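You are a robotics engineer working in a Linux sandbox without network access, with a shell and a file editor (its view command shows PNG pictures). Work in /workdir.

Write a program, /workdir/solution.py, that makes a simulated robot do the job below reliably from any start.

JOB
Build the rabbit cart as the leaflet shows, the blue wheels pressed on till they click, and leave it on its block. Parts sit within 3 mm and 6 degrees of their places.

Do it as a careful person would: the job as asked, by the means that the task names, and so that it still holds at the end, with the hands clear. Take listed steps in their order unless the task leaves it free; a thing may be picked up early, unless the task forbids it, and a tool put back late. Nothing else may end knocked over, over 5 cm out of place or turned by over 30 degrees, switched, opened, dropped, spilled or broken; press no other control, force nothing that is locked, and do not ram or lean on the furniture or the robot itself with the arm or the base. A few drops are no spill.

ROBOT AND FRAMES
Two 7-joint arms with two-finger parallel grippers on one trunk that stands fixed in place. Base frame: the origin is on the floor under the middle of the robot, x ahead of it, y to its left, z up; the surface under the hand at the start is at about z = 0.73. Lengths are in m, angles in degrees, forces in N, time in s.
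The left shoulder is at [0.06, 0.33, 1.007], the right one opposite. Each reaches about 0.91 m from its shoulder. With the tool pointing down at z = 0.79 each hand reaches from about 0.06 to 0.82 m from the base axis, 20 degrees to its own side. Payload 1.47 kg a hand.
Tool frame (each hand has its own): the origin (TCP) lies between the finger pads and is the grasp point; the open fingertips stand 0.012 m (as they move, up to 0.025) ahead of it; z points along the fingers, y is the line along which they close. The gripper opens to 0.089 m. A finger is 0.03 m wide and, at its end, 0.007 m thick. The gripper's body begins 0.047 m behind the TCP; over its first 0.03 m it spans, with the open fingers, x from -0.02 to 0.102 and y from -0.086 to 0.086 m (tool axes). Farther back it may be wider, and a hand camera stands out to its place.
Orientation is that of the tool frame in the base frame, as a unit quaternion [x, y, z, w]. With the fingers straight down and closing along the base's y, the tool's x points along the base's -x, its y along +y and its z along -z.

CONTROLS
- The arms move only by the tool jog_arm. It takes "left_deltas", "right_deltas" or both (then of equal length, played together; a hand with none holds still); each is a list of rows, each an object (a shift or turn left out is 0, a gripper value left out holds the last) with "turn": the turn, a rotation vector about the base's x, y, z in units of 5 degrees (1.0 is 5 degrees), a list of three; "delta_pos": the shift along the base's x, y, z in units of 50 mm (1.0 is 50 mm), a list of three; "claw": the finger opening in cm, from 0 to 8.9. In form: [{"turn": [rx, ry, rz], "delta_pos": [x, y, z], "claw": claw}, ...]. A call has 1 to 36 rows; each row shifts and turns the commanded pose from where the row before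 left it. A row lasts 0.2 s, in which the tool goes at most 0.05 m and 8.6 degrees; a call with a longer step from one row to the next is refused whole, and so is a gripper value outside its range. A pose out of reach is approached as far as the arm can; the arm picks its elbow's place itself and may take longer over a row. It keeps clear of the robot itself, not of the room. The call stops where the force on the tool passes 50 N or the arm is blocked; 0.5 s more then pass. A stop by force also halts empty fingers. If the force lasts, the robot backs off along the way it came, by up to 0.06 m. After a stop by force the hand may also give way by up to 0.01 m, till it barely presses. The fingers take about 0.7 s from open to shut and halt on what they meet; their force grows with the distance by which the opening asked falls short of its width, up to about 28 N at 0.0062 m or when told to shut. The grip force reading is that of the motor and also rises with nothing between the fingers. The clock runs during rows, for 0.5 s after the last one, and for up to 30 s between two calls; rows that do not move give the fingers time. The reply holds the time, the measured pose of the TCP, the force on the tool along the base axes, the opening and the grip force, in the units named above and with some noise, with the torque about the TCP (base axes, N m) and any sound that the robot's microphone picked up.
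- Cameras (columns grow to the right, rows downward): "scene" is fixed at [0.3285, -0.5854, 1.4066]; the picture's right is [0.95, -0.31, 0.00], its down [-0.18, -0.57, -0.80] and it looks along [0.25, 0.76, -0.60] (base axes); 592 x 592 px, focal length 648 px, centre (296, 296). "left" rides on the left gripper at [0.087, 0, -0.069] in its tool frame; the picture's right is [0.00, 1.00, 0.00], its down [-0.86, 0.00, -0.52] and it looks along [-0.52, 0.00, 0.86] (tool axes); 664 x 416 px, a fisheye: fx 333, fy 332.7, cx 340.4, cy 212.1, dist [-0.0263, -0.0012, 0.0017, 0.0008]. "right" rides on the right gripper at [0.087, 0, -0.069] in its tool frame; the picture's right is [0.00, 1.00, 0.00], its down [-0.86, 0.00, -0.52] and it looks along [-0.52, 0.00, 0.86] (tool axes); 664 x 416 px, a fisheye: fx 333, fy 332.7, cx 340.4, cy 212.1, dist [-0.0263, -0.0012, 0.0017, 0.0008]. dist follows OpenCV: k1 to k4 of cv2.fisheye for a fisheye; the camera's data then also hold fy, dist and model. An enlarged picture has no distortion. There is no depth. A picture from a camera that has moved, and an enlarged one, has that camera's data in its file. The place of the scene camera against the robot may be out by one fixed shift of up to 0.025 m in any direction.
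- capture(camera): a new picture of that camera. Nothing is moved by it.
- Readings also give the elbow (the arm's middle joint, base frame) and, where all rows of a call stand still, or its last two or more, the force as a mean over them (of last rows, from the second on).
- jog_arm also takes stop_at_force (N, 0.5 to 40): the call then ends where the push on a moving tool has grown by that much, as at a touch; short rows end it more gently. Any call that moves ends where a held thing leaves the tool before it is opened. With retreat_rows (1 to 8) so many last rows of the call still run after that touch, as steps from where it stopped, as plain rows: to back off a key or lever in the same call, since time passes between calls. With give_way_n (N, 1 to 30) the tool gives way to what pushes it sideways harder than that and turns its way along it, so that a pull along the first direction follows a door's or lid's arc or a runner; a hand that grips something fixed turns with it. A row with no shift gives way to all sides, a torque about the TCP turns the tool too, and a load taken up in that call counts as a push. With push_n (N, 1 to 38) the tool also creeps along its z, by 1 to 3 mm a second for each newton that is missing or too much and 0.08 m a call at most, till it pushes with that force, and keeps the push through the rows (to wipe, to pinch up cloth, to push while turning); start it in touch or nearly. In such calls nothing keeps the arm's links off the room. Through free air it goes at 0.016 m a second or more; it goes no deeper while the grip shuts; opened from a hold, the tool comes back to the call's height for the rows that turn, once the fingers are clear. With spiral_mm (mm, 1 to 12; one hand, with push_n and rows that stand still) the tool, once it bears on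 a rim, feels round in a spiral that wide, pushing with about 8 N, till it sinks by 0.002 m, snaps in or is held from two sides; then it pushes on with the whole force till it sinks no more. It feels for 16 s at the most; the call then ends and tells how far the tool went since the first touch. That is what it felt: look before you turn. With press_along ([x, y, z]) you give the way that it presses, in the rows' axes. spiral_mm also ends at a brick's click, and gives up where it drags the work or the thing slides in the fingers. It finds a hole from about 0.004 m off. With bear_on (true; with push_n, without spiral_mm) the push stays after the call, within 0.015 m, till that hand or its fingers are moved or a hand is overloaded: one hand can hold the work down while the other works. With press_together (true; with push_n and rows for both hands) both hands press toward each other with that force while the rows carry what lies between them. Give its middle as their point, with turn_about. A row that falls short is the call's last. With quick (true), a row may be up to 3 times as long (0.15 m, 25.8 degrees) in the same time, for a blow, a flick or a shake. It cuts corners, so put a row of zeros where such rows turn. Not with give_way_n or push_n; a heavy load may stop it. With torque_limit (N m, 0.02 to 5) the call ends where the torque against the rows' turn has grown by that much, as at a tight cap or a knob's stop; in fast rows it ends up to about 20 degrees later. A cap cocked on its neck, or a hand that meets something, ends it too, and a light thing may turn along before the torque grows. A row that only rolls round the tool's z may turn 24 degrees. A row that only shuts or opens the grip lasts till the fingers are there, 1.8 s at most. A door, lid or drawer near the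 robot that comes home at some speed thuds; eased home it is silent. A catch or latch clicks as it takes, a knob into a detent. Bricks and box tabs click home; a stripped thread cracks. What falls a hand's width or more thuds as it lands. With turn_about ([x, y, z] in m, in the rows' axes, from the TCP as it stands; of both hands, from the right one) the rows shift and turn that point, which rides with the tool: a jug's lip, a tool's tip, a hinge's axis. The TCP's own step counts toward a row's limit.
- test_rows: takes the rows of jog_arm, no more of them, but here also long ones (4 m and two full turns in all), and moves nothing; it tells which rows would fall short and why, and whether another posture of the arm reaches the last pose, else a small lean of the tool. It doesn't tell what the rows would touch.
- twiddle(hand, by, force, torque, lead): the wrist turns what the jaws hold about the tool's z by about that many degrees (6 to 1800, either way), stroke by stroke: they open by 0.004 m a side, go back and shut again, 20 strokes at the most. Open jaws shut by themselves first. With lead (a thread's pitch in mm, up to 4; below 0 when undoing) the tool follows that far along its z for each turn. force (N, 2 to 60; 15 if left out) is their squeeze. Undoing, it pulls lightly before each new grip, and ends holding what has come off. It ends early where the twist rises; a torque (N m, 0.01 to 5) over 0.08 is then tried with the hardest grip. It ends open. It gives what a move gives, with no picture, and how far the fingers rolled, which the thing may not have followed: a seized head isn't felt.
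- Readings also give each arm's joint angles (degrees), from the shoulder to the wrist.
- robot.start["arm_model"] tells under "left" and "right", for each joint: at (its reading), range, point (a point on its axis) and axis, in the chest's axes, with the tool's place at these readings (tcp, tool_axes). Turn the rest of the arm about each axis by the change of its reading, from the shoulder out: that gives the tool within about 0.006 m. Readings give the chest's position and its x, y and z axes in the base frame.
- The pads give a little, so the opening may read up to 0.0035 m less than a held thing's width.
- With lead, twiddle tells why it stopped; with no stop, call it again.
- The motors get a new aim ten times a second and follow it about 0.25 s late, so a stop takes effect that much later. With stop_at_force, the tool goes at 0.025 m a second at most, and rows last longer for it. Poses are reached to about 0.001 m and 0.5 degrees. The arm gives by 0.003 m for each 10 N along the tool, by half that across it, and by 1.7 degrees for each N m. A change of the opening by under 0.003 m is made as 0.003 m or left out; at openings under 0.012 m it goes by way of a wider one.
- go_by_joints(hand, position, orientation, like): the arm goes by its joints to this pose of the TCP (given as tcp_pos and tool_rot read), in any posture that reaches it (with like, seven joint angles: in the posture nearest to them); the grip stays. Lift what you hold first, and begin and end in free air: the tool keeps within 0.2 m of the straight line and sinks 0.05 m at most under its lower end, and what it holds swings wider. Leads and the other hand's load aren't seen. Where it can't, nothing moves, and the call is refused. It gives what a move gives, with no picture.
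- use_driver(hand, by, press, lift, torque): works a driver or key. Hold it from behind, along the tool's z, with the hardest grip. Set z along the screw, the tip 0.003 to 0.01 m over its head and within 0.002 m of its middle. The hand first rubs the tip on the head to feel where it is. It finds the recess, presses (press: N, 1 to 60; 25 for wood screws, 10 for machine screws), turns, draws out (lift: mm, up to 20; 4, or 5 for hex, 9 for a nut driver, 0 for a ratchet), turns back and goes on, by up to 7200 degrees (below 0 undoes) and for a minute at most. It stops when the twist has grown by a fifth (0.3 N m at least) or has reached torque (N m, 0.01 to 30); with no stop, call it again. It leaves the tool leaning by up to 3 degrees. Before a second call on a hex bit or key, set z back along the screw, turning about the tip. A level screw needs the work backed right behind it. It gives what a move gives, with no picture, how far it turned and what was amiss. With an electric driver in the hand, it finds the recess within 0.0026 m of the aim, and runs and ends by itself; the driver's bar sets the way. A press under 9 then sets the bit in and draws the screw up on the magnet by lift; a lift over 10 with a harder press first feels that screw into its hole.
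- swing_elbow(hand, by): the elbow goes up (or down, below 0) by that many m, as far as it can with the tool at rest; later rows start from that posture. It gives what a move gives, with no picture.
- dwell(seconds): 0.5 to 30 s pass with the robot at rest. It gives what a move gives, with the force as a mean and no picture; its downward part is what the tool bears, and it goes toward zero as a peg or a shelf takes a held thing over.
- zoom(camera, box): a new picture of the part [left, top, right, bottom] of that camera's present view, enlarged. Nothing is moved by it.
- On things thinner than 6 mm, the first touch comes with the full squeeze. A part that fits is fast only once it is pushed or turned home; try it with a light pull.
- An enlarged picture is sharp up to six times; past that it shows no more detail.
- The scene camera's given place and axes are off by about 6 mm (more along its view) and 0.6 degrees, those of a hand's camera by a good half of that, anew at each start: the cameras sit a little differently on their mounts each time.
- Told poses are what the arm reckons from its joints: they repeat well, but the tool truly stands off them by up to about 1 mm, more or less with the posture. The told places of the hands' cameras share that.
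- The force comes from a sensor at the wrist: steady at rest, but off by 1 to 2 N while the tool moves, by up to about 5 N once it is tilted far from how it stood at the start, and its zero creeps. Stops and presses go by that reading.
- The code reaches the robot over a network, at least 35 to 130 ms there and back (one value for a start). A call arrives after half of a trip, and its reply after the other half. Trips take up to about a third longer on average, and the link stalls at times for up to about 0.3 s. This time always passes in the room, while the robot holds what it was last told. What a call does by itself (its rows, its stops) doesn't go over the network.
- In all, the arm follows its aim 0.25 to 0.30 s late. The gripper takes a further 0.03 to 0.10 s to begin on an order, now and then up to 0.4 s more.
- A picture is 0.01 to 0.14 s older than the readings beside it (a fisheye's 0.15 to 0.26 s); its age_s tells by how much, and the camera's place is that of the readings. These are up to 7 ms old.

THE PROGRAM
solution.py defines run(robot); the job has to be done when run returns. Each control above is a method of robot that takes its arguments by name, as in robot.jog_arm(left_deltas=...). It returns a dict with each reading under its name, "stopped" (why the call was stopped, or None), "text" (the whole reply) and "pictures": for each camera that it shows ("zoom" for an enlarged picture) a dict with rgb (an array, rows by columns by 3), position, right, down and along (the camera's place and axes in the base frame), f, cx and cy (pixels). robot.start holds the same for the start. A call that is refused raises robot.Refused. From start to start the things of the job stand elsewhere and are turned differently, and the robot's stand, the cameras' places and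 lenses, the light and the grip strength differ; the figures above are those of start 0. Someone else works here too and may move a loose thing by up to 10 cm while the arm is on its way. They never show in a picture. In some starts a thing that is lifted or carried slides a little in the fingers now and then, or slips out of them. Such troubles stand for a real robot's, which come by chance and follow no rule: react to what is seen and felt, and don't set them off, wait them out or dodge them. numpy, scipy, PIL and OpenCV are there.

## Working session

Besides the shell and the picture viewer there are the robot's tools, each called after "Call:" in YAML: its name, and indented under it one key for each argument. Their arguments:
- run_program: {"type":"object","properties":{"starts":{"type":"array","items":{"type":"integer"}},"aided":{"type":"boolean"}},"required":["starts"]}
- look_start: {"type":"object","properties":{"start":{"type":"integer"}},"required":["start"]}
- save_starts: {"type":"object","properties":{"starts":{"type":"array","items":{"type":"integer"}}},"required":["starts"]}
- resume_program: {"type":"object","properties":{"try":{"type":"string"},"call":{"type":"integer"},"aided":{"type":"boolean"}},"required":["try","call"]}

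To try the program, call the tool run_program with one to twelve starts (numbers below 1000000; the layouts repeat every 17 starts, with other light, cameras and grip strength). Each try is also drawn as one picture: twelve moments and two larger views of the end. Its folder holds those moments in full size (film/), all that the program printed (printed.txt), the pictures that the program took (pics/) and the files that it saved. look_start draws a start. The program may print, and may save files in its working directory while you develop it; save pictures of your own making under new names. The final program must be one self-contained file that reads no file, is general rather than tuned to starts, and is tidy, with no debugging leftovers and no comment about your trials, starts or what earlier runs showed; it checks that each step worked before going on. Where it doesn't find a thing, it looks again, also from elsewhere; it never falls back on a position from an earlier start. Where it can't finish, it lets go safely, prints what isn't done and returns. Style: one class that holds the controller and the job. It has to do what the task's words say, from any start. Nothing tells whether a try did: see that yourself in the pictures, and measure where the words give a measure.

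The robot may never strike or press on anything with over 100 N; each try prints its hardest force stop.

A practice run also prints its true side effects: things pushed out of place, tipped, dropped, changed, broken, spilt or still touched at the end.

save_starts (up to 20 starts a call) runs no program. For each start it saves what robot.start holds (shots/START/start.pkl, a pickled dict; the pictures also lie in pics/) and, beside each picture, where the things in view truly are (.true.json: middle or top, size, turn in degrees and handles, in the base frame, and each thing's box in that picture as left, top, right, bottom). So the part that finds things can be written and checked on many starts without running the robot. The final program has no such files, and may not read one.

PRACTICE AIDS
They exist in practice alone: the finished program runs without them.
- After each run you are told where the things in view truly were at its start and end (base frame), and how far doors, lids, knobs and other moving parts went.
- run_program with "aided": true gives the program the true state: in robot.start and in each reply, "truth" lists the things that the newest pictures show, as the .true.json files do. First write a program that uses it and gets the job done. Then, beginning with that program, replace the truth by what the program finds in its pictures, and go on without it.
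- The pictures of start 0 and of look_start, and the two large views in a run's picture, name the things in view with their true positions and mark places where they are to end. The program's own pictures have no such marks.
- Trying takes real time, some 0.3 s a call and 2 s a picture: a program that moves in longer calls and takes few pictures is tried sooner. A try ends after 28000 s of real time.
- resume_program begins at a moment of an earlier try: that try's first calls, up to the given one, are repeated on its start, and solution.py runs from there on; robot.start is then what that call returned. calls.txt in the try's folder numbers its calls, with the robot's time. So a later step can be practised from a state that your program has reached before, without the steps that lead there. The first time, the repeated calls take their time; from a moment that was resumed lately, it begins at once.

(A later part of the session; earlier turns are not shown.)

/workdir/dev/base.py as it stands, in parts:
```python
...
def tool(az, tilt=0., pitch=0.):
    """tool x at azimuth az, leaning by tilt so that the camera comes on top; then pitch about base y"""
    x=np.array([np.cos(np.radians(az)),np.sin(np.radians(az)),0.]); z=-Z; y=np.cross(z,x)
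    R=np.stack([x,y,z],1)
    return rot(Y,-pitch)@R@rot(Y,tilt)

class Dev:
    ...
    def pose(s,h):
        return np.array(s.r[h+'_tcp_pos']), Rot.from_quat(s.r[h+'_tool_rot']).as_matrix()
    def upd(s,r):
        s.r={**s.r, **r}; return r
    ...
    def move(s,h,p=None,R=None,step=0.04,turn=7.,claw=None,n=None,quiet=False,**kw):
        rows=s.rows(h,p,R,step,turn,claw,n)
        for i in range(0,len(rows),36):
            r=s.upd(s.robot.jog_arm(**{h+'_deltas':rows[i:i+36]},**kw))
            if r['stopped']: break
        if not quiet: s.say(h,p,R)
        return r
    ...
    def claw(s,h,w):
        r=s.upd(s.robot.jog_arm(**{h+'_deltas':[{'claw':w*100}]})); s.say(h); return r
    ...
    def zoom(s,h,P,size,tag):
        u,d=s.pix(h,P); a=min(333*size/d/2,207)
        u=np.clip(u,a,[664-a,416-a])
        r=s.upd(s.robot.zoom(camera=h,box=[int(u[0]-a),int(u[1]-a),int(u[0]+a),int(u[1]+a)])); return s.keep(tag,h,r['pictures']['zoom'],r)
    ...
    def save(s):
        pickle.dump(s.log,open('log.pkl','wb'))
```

View /workdir/pics/m1.png

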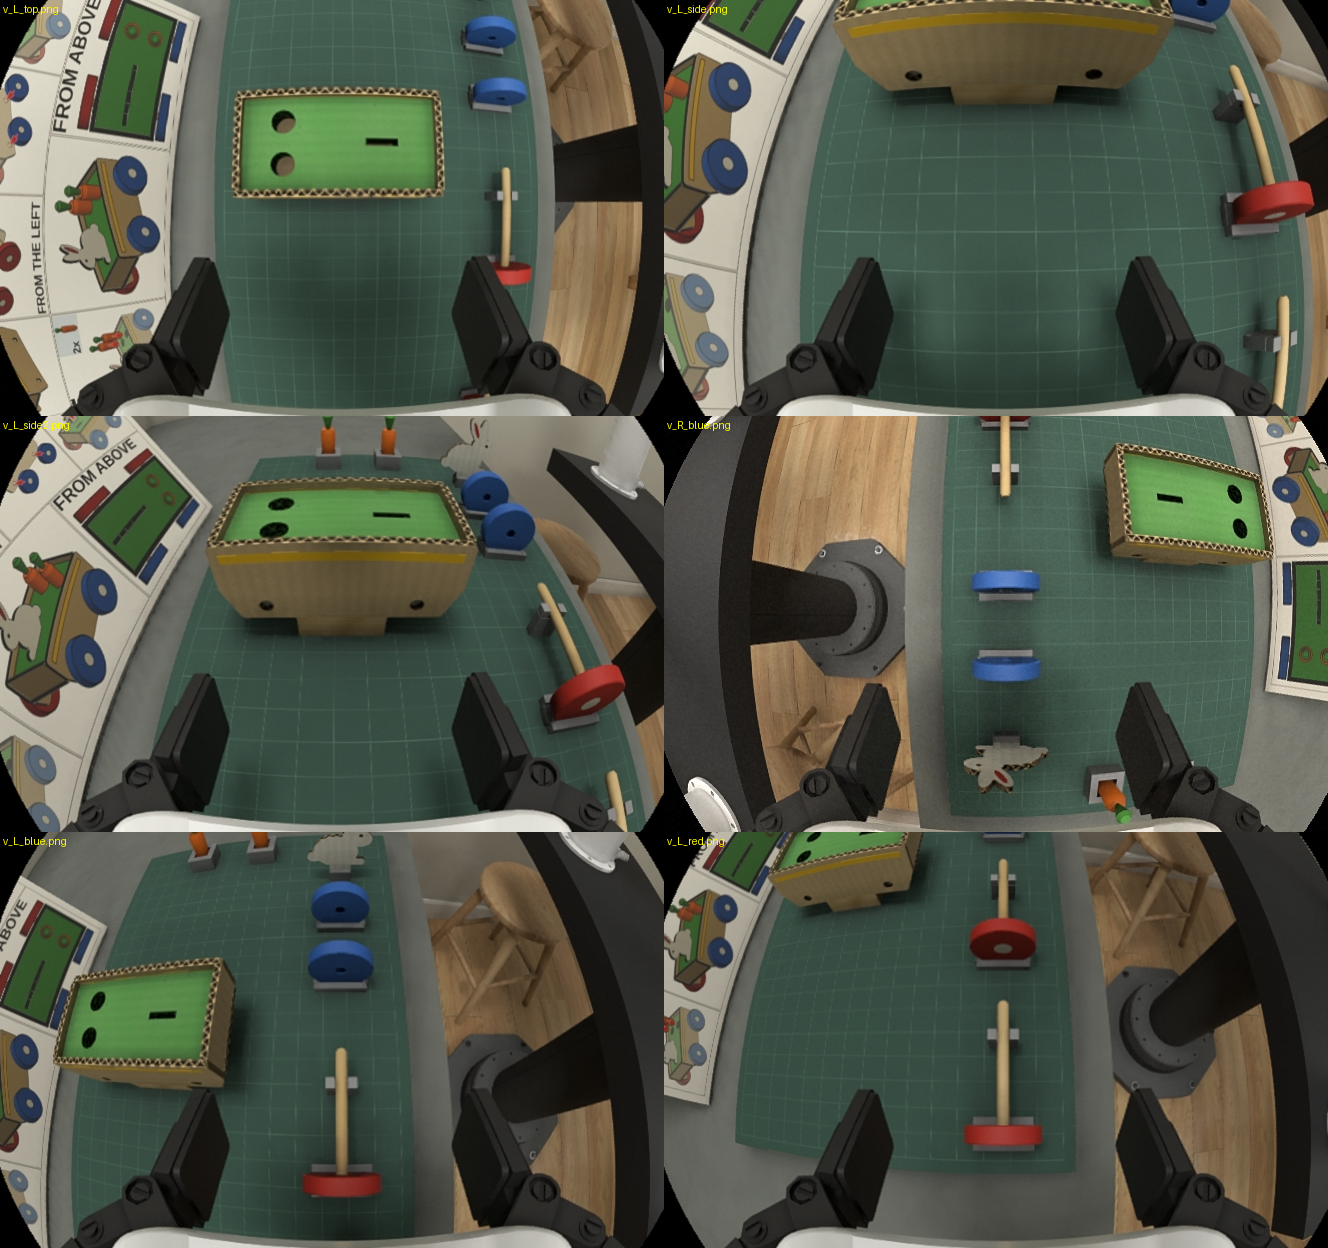

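View /workdir/pics/m2.png

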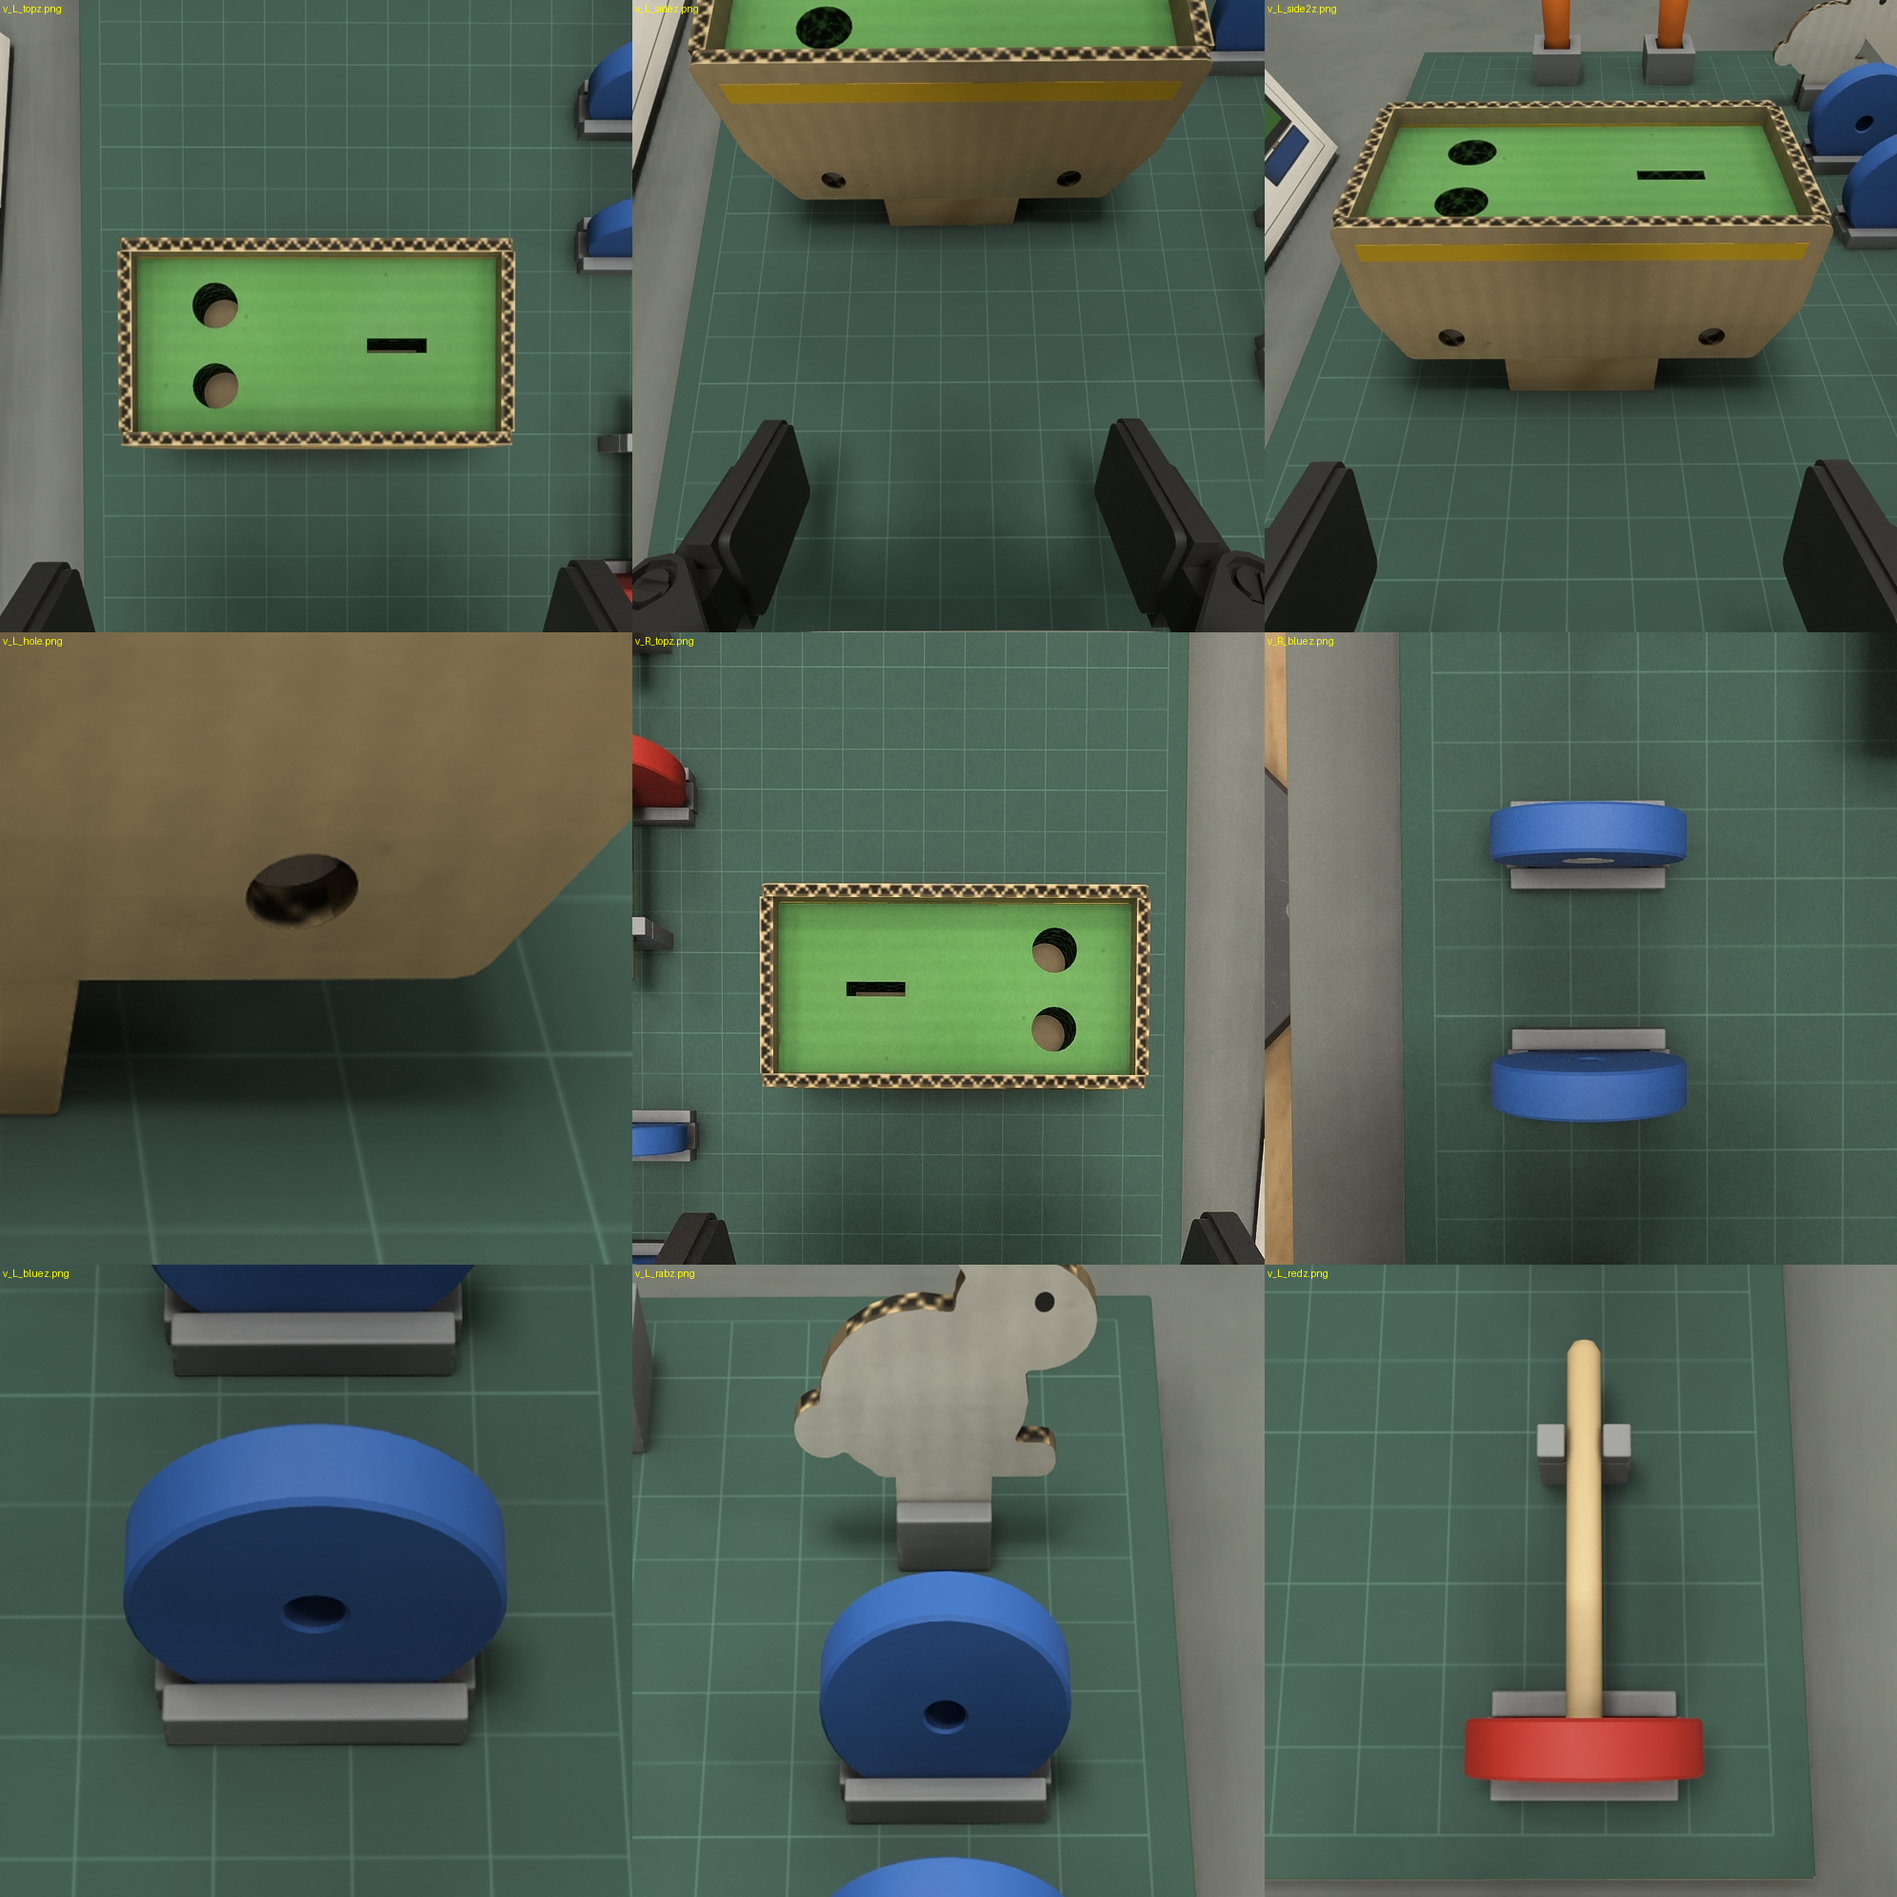

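```bash
cd /workdir; cat > dev/geo.py <<'EOF'
import pickle, numpy as np, cv2
from scipy.spatial.transform import Rotation as Rot
from scipy.optimize import least_squares
from scipy.ndimage import map_coordinates, gaussian_filter
np.set_printoptions(precision=2,suppress=True,linewidth=200)
def camRT(pic):
    C=np.stack([pic['right'],pic['down'],pic['along']],1); u,_,v=np.linalg.svd(C)
    return u@v, np.array(pic['position'],float)
def proj(pic,C,c,P):
    v=(np.atleast_2d(P)-c)@C
    if pic.get('model')=='fisheye':
        r=np.hypot(v[:,0],v[:,1])+1e-12; th=np.arctan2(r,v[:,2]); k=pic['dist']
        td=th*(1+k[0]*th**2+k[1]*th**4+k[2]*th**6+k[3]*th**8)
        return np.stack([pic['cx']+pic['f']*td*v[:,0]/r,pic['cy']+pic['fy']*td*v[:,1]/r],1)-OFF
    z=np.where(v[:,2]>1e-3,v[:,2],1e-3)
    return np.stack([pic['cx']+pic['f']*v[:,0]/z,pic['cy']+pic.get('fy',pic['f'])*v[:,1]/z],1)-OFF
OFF=0.5
def ray(pic,C,u):
    u=np.atleast_2d(u)+OFF
    a=np.stack([(u[:,0]-pic['cx'])/pic['f'],(u[:,1]-pic['cy'])/pic.get('fy',pic['f'])],1)
    if pic.get('model')=='fisheye':
        td=np.linalg.norm(a,axis=1)+1e-12; th=td.copy(); k=pic['dist']
        for _ in range(8): th=td/(1+k[0]*th**2+k[1]*th**4+k[2]*th**6+k[3]*th**8)
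        v=np.c_[a/td[:,None]*np.sin(th)[:,None],np.cos(th)]
    else: v=np.c_[a,np.ones(len(a))]
    v=v@C.T
    return v/np.linalg.norm(v,axis=1)[:,None]
def gridfit(pic,board,verbose=False):
    C,c=camRT(pic); rgb=pic['rgb'].astype(float); H,W=rgb.shape[:2]
    g=rgb.mean(2); 
    P=[];T=[]
    xs=board[0]-.15+.02*np.arange(16); ys=board[1]-.27+.02*np.arange(28)
    for x in xs:
        for y in ys[:-1]:
            for o in(.005,.01,.015): P.append([x,y+o,.75]);T.append([0,1,0])
    for y in ys:
        for x in xs[:-1]:
            for o in(.005,.01,.015): P.append([x+o,y,.75]);T.append([1,0,0])
    P=np.array(P);T=np.array(T,float)
    sm=cv2.GaussianBlur(rgb,(0,0),2.0)
    mat=(sm[...,1]>1.15*sm[...,0])&(sm[...,2]>1.02*sm[...,0])&(sm[...,1]>sm[...,2])&(sm[...,1]>30)
    mat=cv2.erode(mat.astype(np.uint8),np.ones((9,9)))>0
    for it,rng in enumerate([.008,.004,.002,.001,.001]):
        u=proj(pic,C,c,P); t=proj(pic,C,c,P+T*1e-4)-u; t/=np.linalg.norm(t,axis=1)[:,None]+1e-12; n=np.c_[-t[:,1],t[:,0]]
        dist=np.linalg.norm(P-c,axis=1); sc=pic['f']/np.median(dist[(u[:,0]>0)&(u[:,0]<W)&(u[:,1]>0)&(u[:,1]<H)])
        ok=(u[:,0]>8)&(u[:,0]<W-8)&(u[:,1]>8)&(u[:,1]<H-8)&((P-c)@C[:,2]>.03)
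        idx=np.where(ok)[0]; idx=idx[mat[u[idx,1].astype(int),u[idx,0].astype(int)]]
        sg=max(.9,sc*.0003)
        rid=gaussian_filter(g,sg)-gaussian_filter(g,3*sg)
        R=max(3,int(rng*sc*.8)); s=np.arange(-R,R+.01,.5)
        prof=0
        for a in(-2,-1,0,1,2):
            q=u[idx,None]+s[None,:,None]*n[idx,None]+a*1.5*t[idx,None]
            prof=prof+map_coordinates(rid,[q[...,1],q[...,0]],order=1,mode='nearest')/5
        k=prof[:,1:-1].argmax(1)+1; r=np.arange(len(idx)); a,b,cc=prof[r,k-1],prof[r,k],prof[r,k+1]
        good=(b>1.5)&(b>=a)&(b>=cc); d=s[k]+.5*.5*(a-cc)/(a-2*b+cc-1e-9)
        idx=idx[good]; tgt=u[idx]+d[good,None]*n[idx]; nn=n[idx]
        def res(x):
            return ((proj(pic,C@Rot.from_rotvec(x[3:]).as_matrix(),c+x[:3],P[idx])-tgt)*nn).sum(1)
        o=least_squares(res,np.zeros(6),loss='cauchy',f_scale=max(.5,R/6),x_scale=1e-3)
        C=C@Rot.from_rotvec(o.x[3:]).as_matrix(); c=c+o.x[:3]
    return C,c,len(idx),np.median(np.abs(o.fun))
EOF
cat > dev/a1.py <<'EOF'
import sys; sys.path.insert(0,'dev')
from geo import *
log=pickle.load(open(sys.argv[1]+'/log.pkl','rb')); board=[float(a) for a in sys.argv[2:4]]
for e in log:
    pic=e['pic'];h=e['cam']
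    if h=='scene': continue
    R=Rot.from_quat(e['read'][h+'_tool_rot']).as_matrix();p=np.array(e['read'][h+'_tcp_pos'])
    C0,c0=camRT(pic)
    try: C,c,n,m=gridfit(pic,board)
    except Exception as ex: print(e['tag'],ex); continue
    e['true']=(C,c)
    print('%-10s'%e['tag'],'f%.0f'%pic['f'],pic.get('fy'),'told',1000*R.T@(c0-p),np.degrees(Rot.from_matrix(R.T@C0).as_rotvec()),'| dpos tool',1000*R.T@(c-c0),'drot',np.degrees(R.T@Rot.from_matrix(C@C0.T).as_rotvec()),n,round(m,2))
pickle.dump(log,open(sys.argv[1]+'/log2.pkl','wb'))
EOF
python3 dev/a1.py runs/003_start0 .615 .05
```

```text
L_top      f333 332.7 told [ 85.34   0.01 -69.14] [-24.52 -24.48  87.38] | dpos tool [-0.67  0.09 -3.68] drot [-0.33 -0.02  0.36] 813 0.19
L_topz     f627 None told [ 86.59   0.32 -69.11] [-24.34 -24.49  87.42] | dpos tool [-2.28 -0.58 -4.36] drot [-0.23  0.01  0.24] 808 0.1
L_side     f333 332.7 told [ 86.96  -0.51 -70.21] [-24.45 -24.56  87.5 ] | dpos tool [-0.41  0.14 -4.06] drot [-0.2   0.26  0.48] 617 0.14
L_sidez    f415 None told [ 87.31  -0.51 -70.13] [-24.47 -24.6   87.48] | dpos tool [-1.46 -0.02 -4.53] drot [-0.16  0.12  0.3 ] 554 0.06
L_side2    f333 332.7 told [ 87.13  -0.75 -70.13] [-24.44 -24.54  87.47] | dpos tool [-1.36  0.45 -4.26] drot [-0.18  0.14  0.4 ] 395 0.1
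L_side2z   f592 None told [ 87.04  -0.75 -70.09] [-24.46 -24.55  87.46] | dpos tool [-1.76  0.22 -4.56] drot [-0.19  0.11  0.28] 429 0.05
L_hole     f2477 None told [ 87.04  -0.65 -70.09] [-24.47 -24.55  87.45] | dpos tool [-1.09 -0.34 -3.71] drot [-0.33 -0.19  0.2 ] 25 0.07
R_top      f333 332.7 told [ 86.75  -0.52 -69.33] [-24.19 -24.34  87.63] | dpos tool [ 3.93 -0.38 -6.49] drot [-0.11 -0.37  0.16] 839 0.22
R_topz     f631 None told [ 86.75  -0.52 -69.33] [-24.2  -24.34  87.62] | dpos tool [ 4.51 -1.04 -6.1 ] drot [-0.18 -0.47  0.13] 842 0.1
R_blue     f333 332.7 told [ 86.55  -0.19 -69.31] [-24.21 -24.44  87.5 ] | dpos tool [ 4.27 -0.94 -5.82] drot [-0.19 -0.44  0.15] 793 0.21
R_bluez    f1000 None told [ 86.55  -0.09 -69.31] [-24.22 -24.43  87.51] | dpos tool [ 4.53 -1.13 -6.01] drot [-0.2  -0.44  0.12] 321 0.13
L_blue     f333 332.7 told [ 86.67  -0.1  -70.19] [-24.54 -24.53  87.46] | dpos tool [-1.62  0.32 -4.42] drot [-0.11  0.15  0.38] 575 0.14
L_bluez    f2000 None told [ 86.65  -0.1  -70.05] [-24.55 -24.53  87.46] | dpos tool [-2.01 -0.06 -4.82] drot [-0.15  0.23  0.33] 96 0.11
L_rabz     f1418 None told [ 86.65  -0.1  -70.05] [-24.55 -24.52  87.45] | dpos tool [-1.54 -0.12 -4.48] drot [-0.18  0.13  0.3 ] 192 0.06
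L_red      f333 332.7 told [ 86.45  -0.05 -70.12] [-24.5  -24.57  87.4 ] | dpos tool [-2.3   0.61 -5.  ] drot [-0.12  0.23  0.4 ] 643 0.18
L_redz     f1041 None told [ 86.67  -0.15 -70.05] [-24.53 -24.58  87.44] | dpos tool [-1.67 -0.07 -4.6 ] drot [-0.13  0.14  0.28] 256 0.11
```

```bash
cd /workdir; cat > dev/e2.py <<'EOF'
def run(robot):
    d=Dev(robot)
    np.set_printoptions(precision=2,suppress=True,linewidth=200)
    def rep(tag,tp,tR):
        p,R=d.pose('left'); print(tag,'t',d.r['clock'],1000*(p-tp),np.degrees(Rot.from_matrix(R@tR.T).as_rotvec()),d.r['left_force'])
    def cam(tp,tR):
        r=robot.zoom(camera='left',box=[200,100,400,300]); c=r['pictures']['zoom']
        C=np.stack([c['right'],c['down'],c['along']],1)
        print('   cam',1000*tR.T@(c['position']-tp),np.degrees(Rot.from_matrix(tR.T@C).as_rotvec()),[k for k in r.keys()][:6],c['age_s'])
    def raw(dp,turn=(0,0,0),n=1,**kw):
        d.upd(robot.jog_arm(left_deltas=[{'delta_pos':list(np.array(dp)/50./n),'turn':list(np.array(turn)/5./n)}]*n,**kw))
    B=np.array([.66,.05,.798])
    d.move('left',[.5,.3,1.0],tool(-120))
    tp=B+[0,.15,.05]; tR=tool(-90,45)
    d.move('left',tp,tR); rep('moved',tp,tR); cam(tp,tR)
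    for i in range(3):
        d.upd(robot.dwell(seconds=.5)); rep('dwell',tp,tR)
    cam(tp,tR)
    for i in range(3):
        raw([0,0,0]); rep('zero row',tp,tR)
    for i in range(5):
        raw([.3,0,0]); rep('x+.3',tp,tR)
    for i in range(5):
        raw([0,0,-.3]); rep('z-.3',tp,tR)
    for i in range(3):
        raw([0,0,0],[0,0,.2]); rep('rz+.2',tp,tR)
    for i in range(4):
        d.move('left',tp,tR,quiet=True); rep('correct',tp,tR)
    cam(tp,tR)
    for i in range(4):
        raw([0,-10,0],n=2); rep('y-10',tp,tR)
    for i in range(2):
        raw([0,20,0],n=4); rep('y+20',tp,tR)
    raw([0,-40,0],n=8,stop_at_force=8); rep('y-40 saf',tp,tR)
    raw([0,40,0],n=1); rep('y+40',tp,tR)
    for i in range(2):
        d.upd(robot.dwell(seconds=.5)); rep('dwell',tp,tR)
    print(robot.test_rows(left_deltas=[{'delta_pos':[4,-2,-1]}]))
    print(robot.test_rows(left_deltas=[{'delta_pos':[1,0,0]}]))
    for w in (.06,.04,.02,.0,.089):
        d.claw('left',w); d.zoom('left',tp,.13,'fing%d'%(w*1000))
    d.save()
EOF
cat dev/base.py dev/e2.py > solution.py
```

```text
(no output)
```

Call:
run_program:
  starts: [0]

```text
start 0: the program ran to its end; ended at 46 s after 50 calls; force stops 0; side effects: none; picture: runs/004_start0/film.png
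truly, at the start (base frame, m): red wheel axle middle [0.51, 0.255, 0.775], turned 90.0 degrees; wooden carrot middle [0.6, -0.19, 0.787], turned -90.0 degrees; red wheel axle middle [0.51, 0.11, 0.775], turned 90.0 degrees; wooden carrot middle [0.675, -0.19, 0.787], turned -90.0 degrees; rabbit driver middle [0.511, -0.145, 0.796], turned -90.0 degrees; blue wheel middle [0.51, -0.011, 0.775], turned -64.0 degrees; blue wheel middle [0.51, -0.076, 0.775], turned -64.0 degrees; cart body middle [0.66, 0.05, 0.798], turned -90.0 degrees; cart board middle [0.615, 0.05, 0.757], turned -90.0 degrees
truly, at the end (base frame, m): red wheel axle middle [0.51, 0.255, 0.775], turned 90.0 degrees; wooden carrot middle [0.6, -0.19, 0.787], turned -90.0 degrees; red wheel axle middle [0.51, 0.11, 0.775], turned 90.0 degrees; wooden carrot middle [0.675, -0.19, 0.787], turned -90.0 degrees; rabbit driver middle [0.511, -0.145, 0.796], turned -90.0 degrees; blue wheel middle [0.51, -0.011, 0.775], turned -64.0 degrees; blue wheel middle [0.51, -0.076, 0.775], turned -64.0 degrees; cart body middle [0.66, 0.05, 0.798], turned -90.0 degrees; cart board middle [0.615, 0.05, 0.757], turned -90.0 degrees; cart leaflet middle [0.926, 0.081, 0.863], turned -94.0 degrees

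rz+.2 t 19.6 [ 1.5 -0.7 -2.7] [0.03 0.23 0.34] [2.5, -3.5, -0.1]
rz+.2 t 20.4 [ 1.5 -0.8 -2.5] [0.03 0.17 0.19] [2.5, -3.5, 0.0]
rz+.2 t 21.3 [ 1.5 -0.8 -2.5] [0.03 0.17 0.19] [2.6, -3.5, 0.0]
correct t 22.1 [-0.5 -0.3  0.6] [-0.26 -0.27  0.2 ] [2.6, -3.6, -0.1]
correct t 22.9 [ 0.1  0.9 -0.4] [-0.    0.35  0.21] [2.6, -3.5, -0.2]
correct t 23.7 [ 0.8 -0.7  0.2] [-0.26 -0.3  -0.31] [2.5, -3.4, -0.3]
correct t 24.5 [-0.6  0.3 -0.4] [0.46 0.09 0.22] [2.5, -3.6, -0.1]
   cam [ 86.48   0.1  -69.37] [-24.74 -24.88  87.17] ['stopped', 'text', '2.98 times; it has an f, cx and cy of its own', 'pictures'] 0.232
y-10 t 25.6 [ -0.5 -10.3  -0.6] [0.43 0.06 0.15] [2.4, -3.2, -0.2]
y-10 t 27.0 [ -0.6 -20.2   0.2] [0.43 0.06 0.15] [2.4, -3.3, -0.1]
y-10 t 28.0 [ -0.2 -30.1  -0. ] [0.46 0.03 0.07] [2.4, -3.4, -0.2]
y-10 t 29.0 [ -1.  -40.2  -0.5] [0.43 0.06 0.15] [2.4, -3.2, -0.2]
y+20 t 30.4 [ -0.5 -20.2  -0.1] [0.43 0.06 0.15] [2.2, -3.4, -0.3]
y+20 t 31.8 [-0.2  0.6 -0.2] [0.39 0.02 0.26] [2.3, -3.6, -0.1]
y-40 saf t 34.0 [ -0.2 -40.2   0.4] [0.43 0.06 0.15] [2.3, -3.4, 0.1]
y+40 t 35.6 [ 0.5 -0.9  0.3] [0.39 0.02 0.26] [2.4, -3.6, -0.1]
dwell t 36.7 [-0.4 -1.   0.3] [0.43 0.06 0.15] [2.4, -3.5, -0.1]
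dwell t 37.8 [-0.5 -1.   0.3] [0.43 0.06 0.15] [2.5, -3.5, -0.2]
{'stopped': None, 'text': 'left hand would fall short: row 1 (row 1: the arm is stretched; short by 0.088 m and 0.0 degrees; no clear posture reaches the last pose from here)', 'left hand would fall short': 'row 1 (row 1: the arm is stretched; short by 0.088 m and 0.0 degrees; no clear posture reaches the last pose from here)', 'pictures': {}}
{'stopped': None, 'text': 'every row is in reach', 'every row is in reach': '', 'pictures': {}}
left t 40.0 p [0.66 0.2  0.85] err None None F [2.5, -3.7, -0.1] T [0.38, 0.27, -0.26] w 0.06 0.0 J [25.0, 43.7, -36.9, 89.9, 71.7, 79.4, -127.5] STOP None
left t 41.4 p [0.66 0.2  0.85] err None None F [2.5, -3.7, 0.0] T [0.39, 0.27, -0.27] w 0.0399 0.1 J [25.0, 43.8, -36.9, 89.9, 71.7, 79.4, -127.5] STOP None
left t 42.9 p [0.66 0.2  0.85] err None None F [2.5, -3.7, -0.1] T [0.37, 0.26, -0.26] w 0.0201 0.0 J [25.0, 43.8, -36.9, 89.9, 71.7, 79.4, -127.5] STOP None
left t 44.3 p [0.66 0.2  0.85] err None None F [2.5, -3.6, 0.0] T [0.38, 0.26, -0.26] w 0.0 23.0 J [25.0, 43.8, -36.9, 89.9, 71.7, 79.4, -127.5] STOP None
left t 46.2 p [0.66 0.2  0.85] err None None F [2.5, -3.5, -0.1] T [0.36, 0.27, -0.27] w 0.0888 0.1 J [25.0, 43.8, -36.9, 89.9, 71.7, 79.4, -127.5] STOP None
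```

```bash
cd /workdir; R=$(ls -d runs/* | tail -1); echo $R; cut -c1-900 $R/printed.txt
```

```text
runs/004_start0
left t 2.4 p [0.5 0.3 1. ] err [0.2 0.8 0.5] [ 0.21 -0.14  0.1 ] F [0.0, 0.0, 0.3] T [0.01, 0.01, 0.0] w 0.0888 0.0 J [58.1, -10.9, -50.6, 118.6, -9.3, 68.5, -108.6] STOP None
left t 4.8 p [0.66 0.2  0.85] err [ 0.1  0.2 -1. ] [-0.    0.31 -0.3 ] F [2.5, -3.5, -0.5] T [0.33, 0.27, -0.28] w 0.0888 0.0 J [24.6, 44.3, -36.9, 89.3, 71.9, 80.3, -127.8] STOP None
moved t 4.8 [ 0.1  0.2 -1. ] [-0.    0.31 -0.3 ] [2.5, -3.5, -0.5]
   cam [ 86.13  -0.6  -69.72] [-24.72 -24.18  87.62] ['stopped', 'text', '2.98 times; it has an f, cx and cy of its own', 'pictures'] 0.214
dwell t 6.0 [ 0.  -0.3 -0.5] [-0.08  0.24 -0.27] [2.5, -3.5, -0.1]
dwell t 7.1 [ 0.  -0.3 -0.6] [-0.08  0.24 -0.27] [2.5, -3.5, -0.2]
dwell t 8.2 [ 0.  -0.3 -0.6] [-0.08  0.24 -0.27] [2.6, -3.5, -0.2]
   cam [ 86.41  -0.4  -69.72] [-24.69 -24.21  87.62] ['stopped', 'text', '2.98 times; it has an f, cx and cy of its own', 'pictures'] 0.207
zero row t 9.1 [ 0.  -0.3 -0.6] [-0.08  0.24 -0.27] [2.6, -3.5, -0.1]
zero row t 9.9 [ 0.  -0.3 -0.6] [-0.08  0.24 -0.27] [2.5, -3.5, -0.1]
zero row t 10.7 [ 0.  -0.3 -0.6] [-0.08  0.24 -0.27] [2.5, -3.6, 0.0]
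x+.3 t 11.5 [ 1.  -0.9 -0.5] [-0.08  0.24 -0.27] [2.3, -3.6, 0.0]
x+.3 t 12.3 [ 0.9 -0.8 -0.7] [-0.08  0.24 -0.27] [2.4, -3.5, -0.1]
x+.3 t 13.1 [ 1.  -0.8 -0.6] [-0.08  0.24 -0.27] [2.5, -3.6, 0.0]
x+.3 t 13.9 [ 1.  -0.8 -0.7] [-0.08  0.24 -0.27] [2.3, -3.5, 0.0]
x+.3 t 14.8 [ 1.8 -0.9 -0.5] [-0.08  0.24 -0.27] [2.4, -3.5, 0.0]
z-.3 t 15.6 [ 1.7 -0.9 -0.4] [-0.08  0.24 -0.27] [2.4, -3.7, -0.1]
z-.3 t 16.4 [ 1.7 -0.8 -1.5] [-0.08  0.24 -0.27] [2.4, -3.6, 0.0]
z-.3 t 17.2 [ 1.7 -0.8 -1.4] [-0.08  0.24 -0.27] [2.4, -3.6, 0.0]
z-.3 t 18.0 [ 1.7 -0.8 -1.4] [-0.08  0.24 -0.27] [2.4, -3.6, 0.0]
z-.3 t 18.8 [ 1.7 -0.8 -1.4] [-0.08  0.24 -0.27] [2.4, -3.7, 0.0]
rz+.2 t 19.6 [ 1.5 -0.7 -2.7] [0.03 0.23 0.34] [2.5, -3.5, -0.1]
rz+.2 t 20.4 [ 1.5 -0.8 -2.5] [0.03 0.17 0.19] [2.5, -3.5, 0.0]
rz+.2 t 21.3 [ 1.5 -0.8 -2.5] [0.03 0.17 0.19] [2.6, -3.5, 0.0]
correct t 22.1 [-0.5 -0.3  0.6] [-0.26 -0.27  0.2 ] [2.6, -3.6, -0.1]
correct t 22.9 [ 0.1  0.9 -0.4] [-0.    0.35  0.21] [2.6, -3.5, -0.2]
correct t 23.7 [ 0.8 -0.7  0.2] [-0.26 -0.3  -0.31] [2.5, -3.4, -0.3]
correct t 24.5 [-0.6  0.3 -0.4] [0.46 0.09 0.22] [2.5, -3.6, -0.1]
   cam [ 86.48   0.1  -69.37] [-24.74 -24.88  87.17] ['stopped', 'text', '2.98 times; it has an f, cx and cy of its own', 'pictures'] 0.232
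y-10 t 25.6 [ -0.5 -10.3  -0.6] [0.43 0.06 0.15] [2.4, -3.2, -0.2]
y-10 t 27.0 [ -0.6 -20.2   0.2] [0.43 0.06 0.15] [2.4, -3.3, -0.1]
y-10 t 28.0 [ -0.2 -30.1  -0. ] [0.46 0.03 0.07] [2.4, -3.4, -0.2]
y-10 t 29.0 [ -1.  -40.2  -0.5] [0.43 0.06 0.15] [2.4, -3.2, -0.2]
y+20 t 30.4 [ -0.5 -20.2  -0.1] [0.43 0.06 0.15] [2.2, -3.4, -0.3]
y+20 t 31.8 [-0.2  0.6 -0.2] [0.39 0.02 0.26] [2.3, -3.6, -0.1]
y-40 saf t 34.0 [ -0.2 -40.2   0.4] [0.43 0.06 0.15] [2.3, -3.4, 0.1]
y+40 t 35.6 [ 0.5 -0.9  0.3] [0.39 0.02 0.26] [2.4, -3.6, -0.1]
dwell t 36.7 [-0.4 -1.   0.3] [0.43 0.06 0.15] [2.4, -3.5, -0.1]
dwell t 37.8 [-0.5 -1.   0.3] [0.43 0.06 0.15] [2.5, -3.5, -0.2]
{'stopped': None, 'text': 'left hand would fall short: row 1 (row 1: the arm is stretched; short by 0.088 m and 0.0 degrees; no clear posture reaches the last pose from here)', 'left hand would fall short': 'row 1 (row 1: the arm is stretched; short by 0.088 m and 0.0 degrees; no clear posture reaches the last pose from here)', 'pictures': {}}
{'stopped': None, 'text': 'every row is in reach', 'every row is in reach': '', 'pictures': {}}
left t 40.0 p [0.66 0.2  0.85] err None None F [2.5, -3.7, -0.1] T [0.38, 0.27, -0.26] w 0.06 0.0 J [25.0, 43.7, -36.9, 89.9, 71.7, 79.4, -127.5] STOP None
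left t 41.4 p [0.66 0.2  0.85] err None None F [2.5, -3.7, 0.0] T [0.39, 0.27, -0.27] w 0.0399 0.1 J [25.0, 43.8, -36.9, 89.9, 71.7, 79.4, -127.5] STOP None
left t 42.9 p [0.66 0.2  0.85] err None None F [2.5, -3.7, -0.1] T [0.37, 0.26, -0.26] w 0.0201 0.0 J [25.0, 43.8, -36.9, 89.9, 71.7, 79.4, -127.5] STOP None
left t 44.3 p [0.66 0.2  0.85] err None None F [2.5, -3.6, 0.0] T [0.38, 0.26, -0.26] w 0.0 23.0 J [25.0, 43.8, -36.9, 89.9, 71.7, 79.4, -127.5] STOP None
left t 46.2 p [0.66 0.2  0.85] err None None F [2.5, -3.5, -0.1] T [0.36, 0.27, -0.27] w 0.0888 0.1 J [25.0, 43.8, -36.9, 89.9, 71.7, 79.4, -127.5] STOP None
```

```bash
cd /workdir; cat > dev/e3.py <<'EOF'
def run(robot):
    d=Dev(robot)
    np.set_printoptions(precision=2,suppress=True,linewidth=200)
    cmd=np.zeros(3); cr=np.zeros(3)
    def rep(tag):
        p,R=d.pose('left'); print(tag,'cmd',cmd,cr,'meas',1000*(p-tp),np.degrees(Rot.from_matrix(R@tR.T).as_rotvec()),d.r['left_joint angles'])
    def raw(dp,turn=(0,0,0),n=1,**kw):
        cmd[:]+=dp; cr[:]+=turn
        d.upd(robot.jog_arm(left_deltas=[{'delta_pos':list(np.array(dp)/50./n),'turn':list(np.array(turn)/5./n)}]*n+[{}]*2,**kw))
    B=np.array([.66,.05,.798])
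    tp=B+[0,.15,.05]; tR=tool(-90,45)
    d.move('left',tp,tR); raw([0,0,0]); rep('moved')
    for i in range(16): raw([.2,0,0]); rep('x')
    for i in range(16): raw([-.2,0,0]); rep('x')
    for i in range(12): raw([0,0,.2]); rep('z')
    for i in range(12): raw([0,0,-.2]); rep('z')
    for i in range(12): raw([0,0,0],[0,0,.1]); rep('rz')
    for i in range(12): raw([0,0,0],[0,0,-.1]); rep('rz')
    for i in range(8): raw([.2,0,0],stop_at_force=10); rep('x saf')
    for i in range(8): raw([-.2,0,0],give_way_n=10); rep('x gw')
EOF
cat dev/base.py dev/e3.py > solution.py
```

```text
(no output)
```

Call:
run_program:
  starts: [0]
  aided: true

```text
start 0: the program ran to its end; ended at 122 s after 98 calls; force stops 0; side effects: none; picture: runs/005_start0/film.png
truly, at the start (base frame, m): red wheel axle middle [0.51, 0.255, 0.775], turned 90.0 degrees; wooden carrot middle [0.6, -0.19, 0.787], turned -90.0 degrees; red wheel axle middle [0.51, 0.11, 0.775], turned 90.0 degrees; wooden carrot middle [0.675, -0.19, 0.787], turned -90.0 degrees; rabbit driver middle [0.511, -0.145, 0.796], turned -90.0 degrees; blue wheel middle [0.51, -0.011, 0.775], turned -64.0 degrees; blue wheel middle [0.51, -0.076, 0.775], turned -64.0 degrees; cart body middle [0.66, 0.05, 0.798], turned -90.0 degrees; cart board middle [0.615, 0.05, 0.757], turned -90.0 degrees
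truly, at the end (base frame, m): red wheel axle middle [0.51, 0.255, 0.775], turned 90.0 degrees; wooden carrot middle [0.6, -0.19, 0.787], turned -90.0 degrees; red wheel axle middle [0.51, 0.11, 0.775], turned 90.0 degrees; wooden carrot middle [0.675, -0.19, 0.787], turned -90.0 degrees; rabbit driver middle [0.511, -0.145, 0.796], turned -90.0 degrees; blue wheel middle [0.51, -0.011, 0.775], turned -64.0 degrees; blue wheel middle [0.51, -0.076, 0.775], turned -64.0 degrees; cart body middle [0.66, 0.05, 0.798], turned -90.0 degrees; cart board middle [0.615, 0.05, 0.757], turned -90.0 degrees; cart leaflet middle [0.926, 0.081, 0.863], turned -94.0 degrees
 0.3] [-0.23 -0.18  0.42] [32.2, 48.8, -48.7, 89.7, 79.8, 86.2, -129.2]
rz cmd [0. 0. 0.] [0.  0.  0.3] meas [ 0.3 -0.6  0.3] [-0.23 -0.18  0.42] [32.2, 48.8, -48.7, 89.7, 79.8, 86.2, -129.2]
rz cmd [0. 0. 0.] [0.  0.  0.2] meas [ 0.3 -0.6  0.3] [-0.23 -0.18  0.42] [32.2, 48.8, -48.7, 89.7, 79.8, 86.2, -129.2]
rz cmd [0. 0. 0.] [0.  0.  0.1] meas [ 0.4 -0.6  0.3] [-0.15 -0.14 -0.12] [31.9, 49.0, -48.6, 89.3, 79.6, 86.5, -129.4]
rz cmd [0. 0. 0.] [0. 0. 0.] meas [ 0.4 -0.6  0.3] [-0.23 -0.06 -0.15] [31.9, 49.0, -48.6, 89.3, 79.6, 86.5, -129.4]
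x saf cmd [0.2 0.  0. ] [0. 0. 0.] meas [ 0.4 -0.6  0.3] [-0.15 -0.14 -0.12] [31.9, 49.0, -48.6, 89.3, 79.6, 86.5, -129.4]
x saf cmd [0.4 0.  0. ] [0. 0. 0.] meas [ 0.4 -0.5  0.3] [-0.15 -0.14 -0.12] [31.9, 49.0, -48.6, 89.3, 79.6, 86.5, -129.4]
x saf cmd [0.6 0.  0. ] [0. 0. 0.] meas [ 0.4 -0.6  0.3] [-0.15 -0.14 -0.12] [31.9, 49.0, -48.6, 89.3, 79.6, 86.5, -129.4]
x saf cmd [0.8 0.  0. ] [0. 0. 0.] meas [ 0.4 -0.5  0.3] [-0.15 -0.14 -0.12] [31.9, 49.0, -48.6, 89.3, 79.6, 86.5, -129.4]
x saf cmd [1. 0. 0.] [0. 0. 0.] meas [ 1.4 -1.1  0.5] [-0.23 -0.06 -0.15] [31.8, 49.1, -48.5, 89.0, 79.7, 86.5, -129.2]
x saf cmd [1.2 0.  0. ] [0. 0. 0.] meas [ 1.4 -1.1  0.6] [-0.15 -0.14 -0.12] [31.8, 49.1, -48.5, 89.0, 79.6, 86.5, -129.2]
x saf cmd [1.4 0.  0. ] [0. 0. 0.] meas [ 1.4 -1.1  0.6] [-0.15 -0.14 -0.12] [31.8, 49.1, -48.5, 89.0, 79.6, 86.5, -129.2]
x saf cmd [1.6 0.  0. ] [0. 0. 0.] meas [ 1.4 -1.1  0.6] [-0.15 -0.14 -0.12] [31.8, 49.1, -48.5, 89.0, 79.6, 86.5, -129.2]
x gw cmd [1.4 0.  0. ] [0. 0. 0.] meas [ 1.4 -1.1  0.6] [-0.15 -0.14 -0.12] [31.8, 49.1, -48.5, 89.0, 79.6, 86.5, -129.2]
x gw cmd [1.2 0.  0. ] [0. 0. 0.] meas [ 1.4 -1.1  0.6] [-0.15 -0.14 -0.12] [31.8, 49.1, -48.5, 89.0, 79.6, 86.5, -129.2]
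x gw cmd [1. 0. 0.] [0. 0. 0.] meas [ 1.4 -1.1  0.6] [-0.15 -0.14 -0.12] [31.8, 49.1, -48.5, 89.0, 79.6, 86.5, -129.2]
x gw cmd [0.8 0.  0. ] [0. 0. 0.] meas [ 1.4 -1.1  0.6] [-0.15 -0.14 -0.12] [31.8, 49.1, -48.5, 89.0, 79.6, 86.5, -129.2]
x gw cmd [0.6 0.  0. ] [0. 0. 0.] meas [ 1.4 -1.1  0.6] [-0.15 -0.14 -0.12] [31.8, 49.1, -48.5, 89.0, 79.7, 86.5, -129.2]
x gw cmd [0.4 0.  0. ] [0. 0. 0.] meas [ 0.6 -0.8  0.6] [-0.15 -0.14 -0.12] [31.9, 48.9, -48.5, 89.3, 79.6, 86.5, -129.4]
x gw cmd [0.2 0.  0. ] [0. 0. 0.] meas [ 0.6 -0.8  0.6] [-0.23 -0.06 -0.15] [31.9, 49.0, -48.5, 89.3, 79.6, 86.5, -129.4]
x gw cmd [0. 0. 0.] [0. 0. 0.] meas [ 0.6 -0.8  0.6] [-0.23 -0.06 -0.15] [31.9, 49.0, -48.5, 89.3, 79.6, 86.5, -129.4]
```

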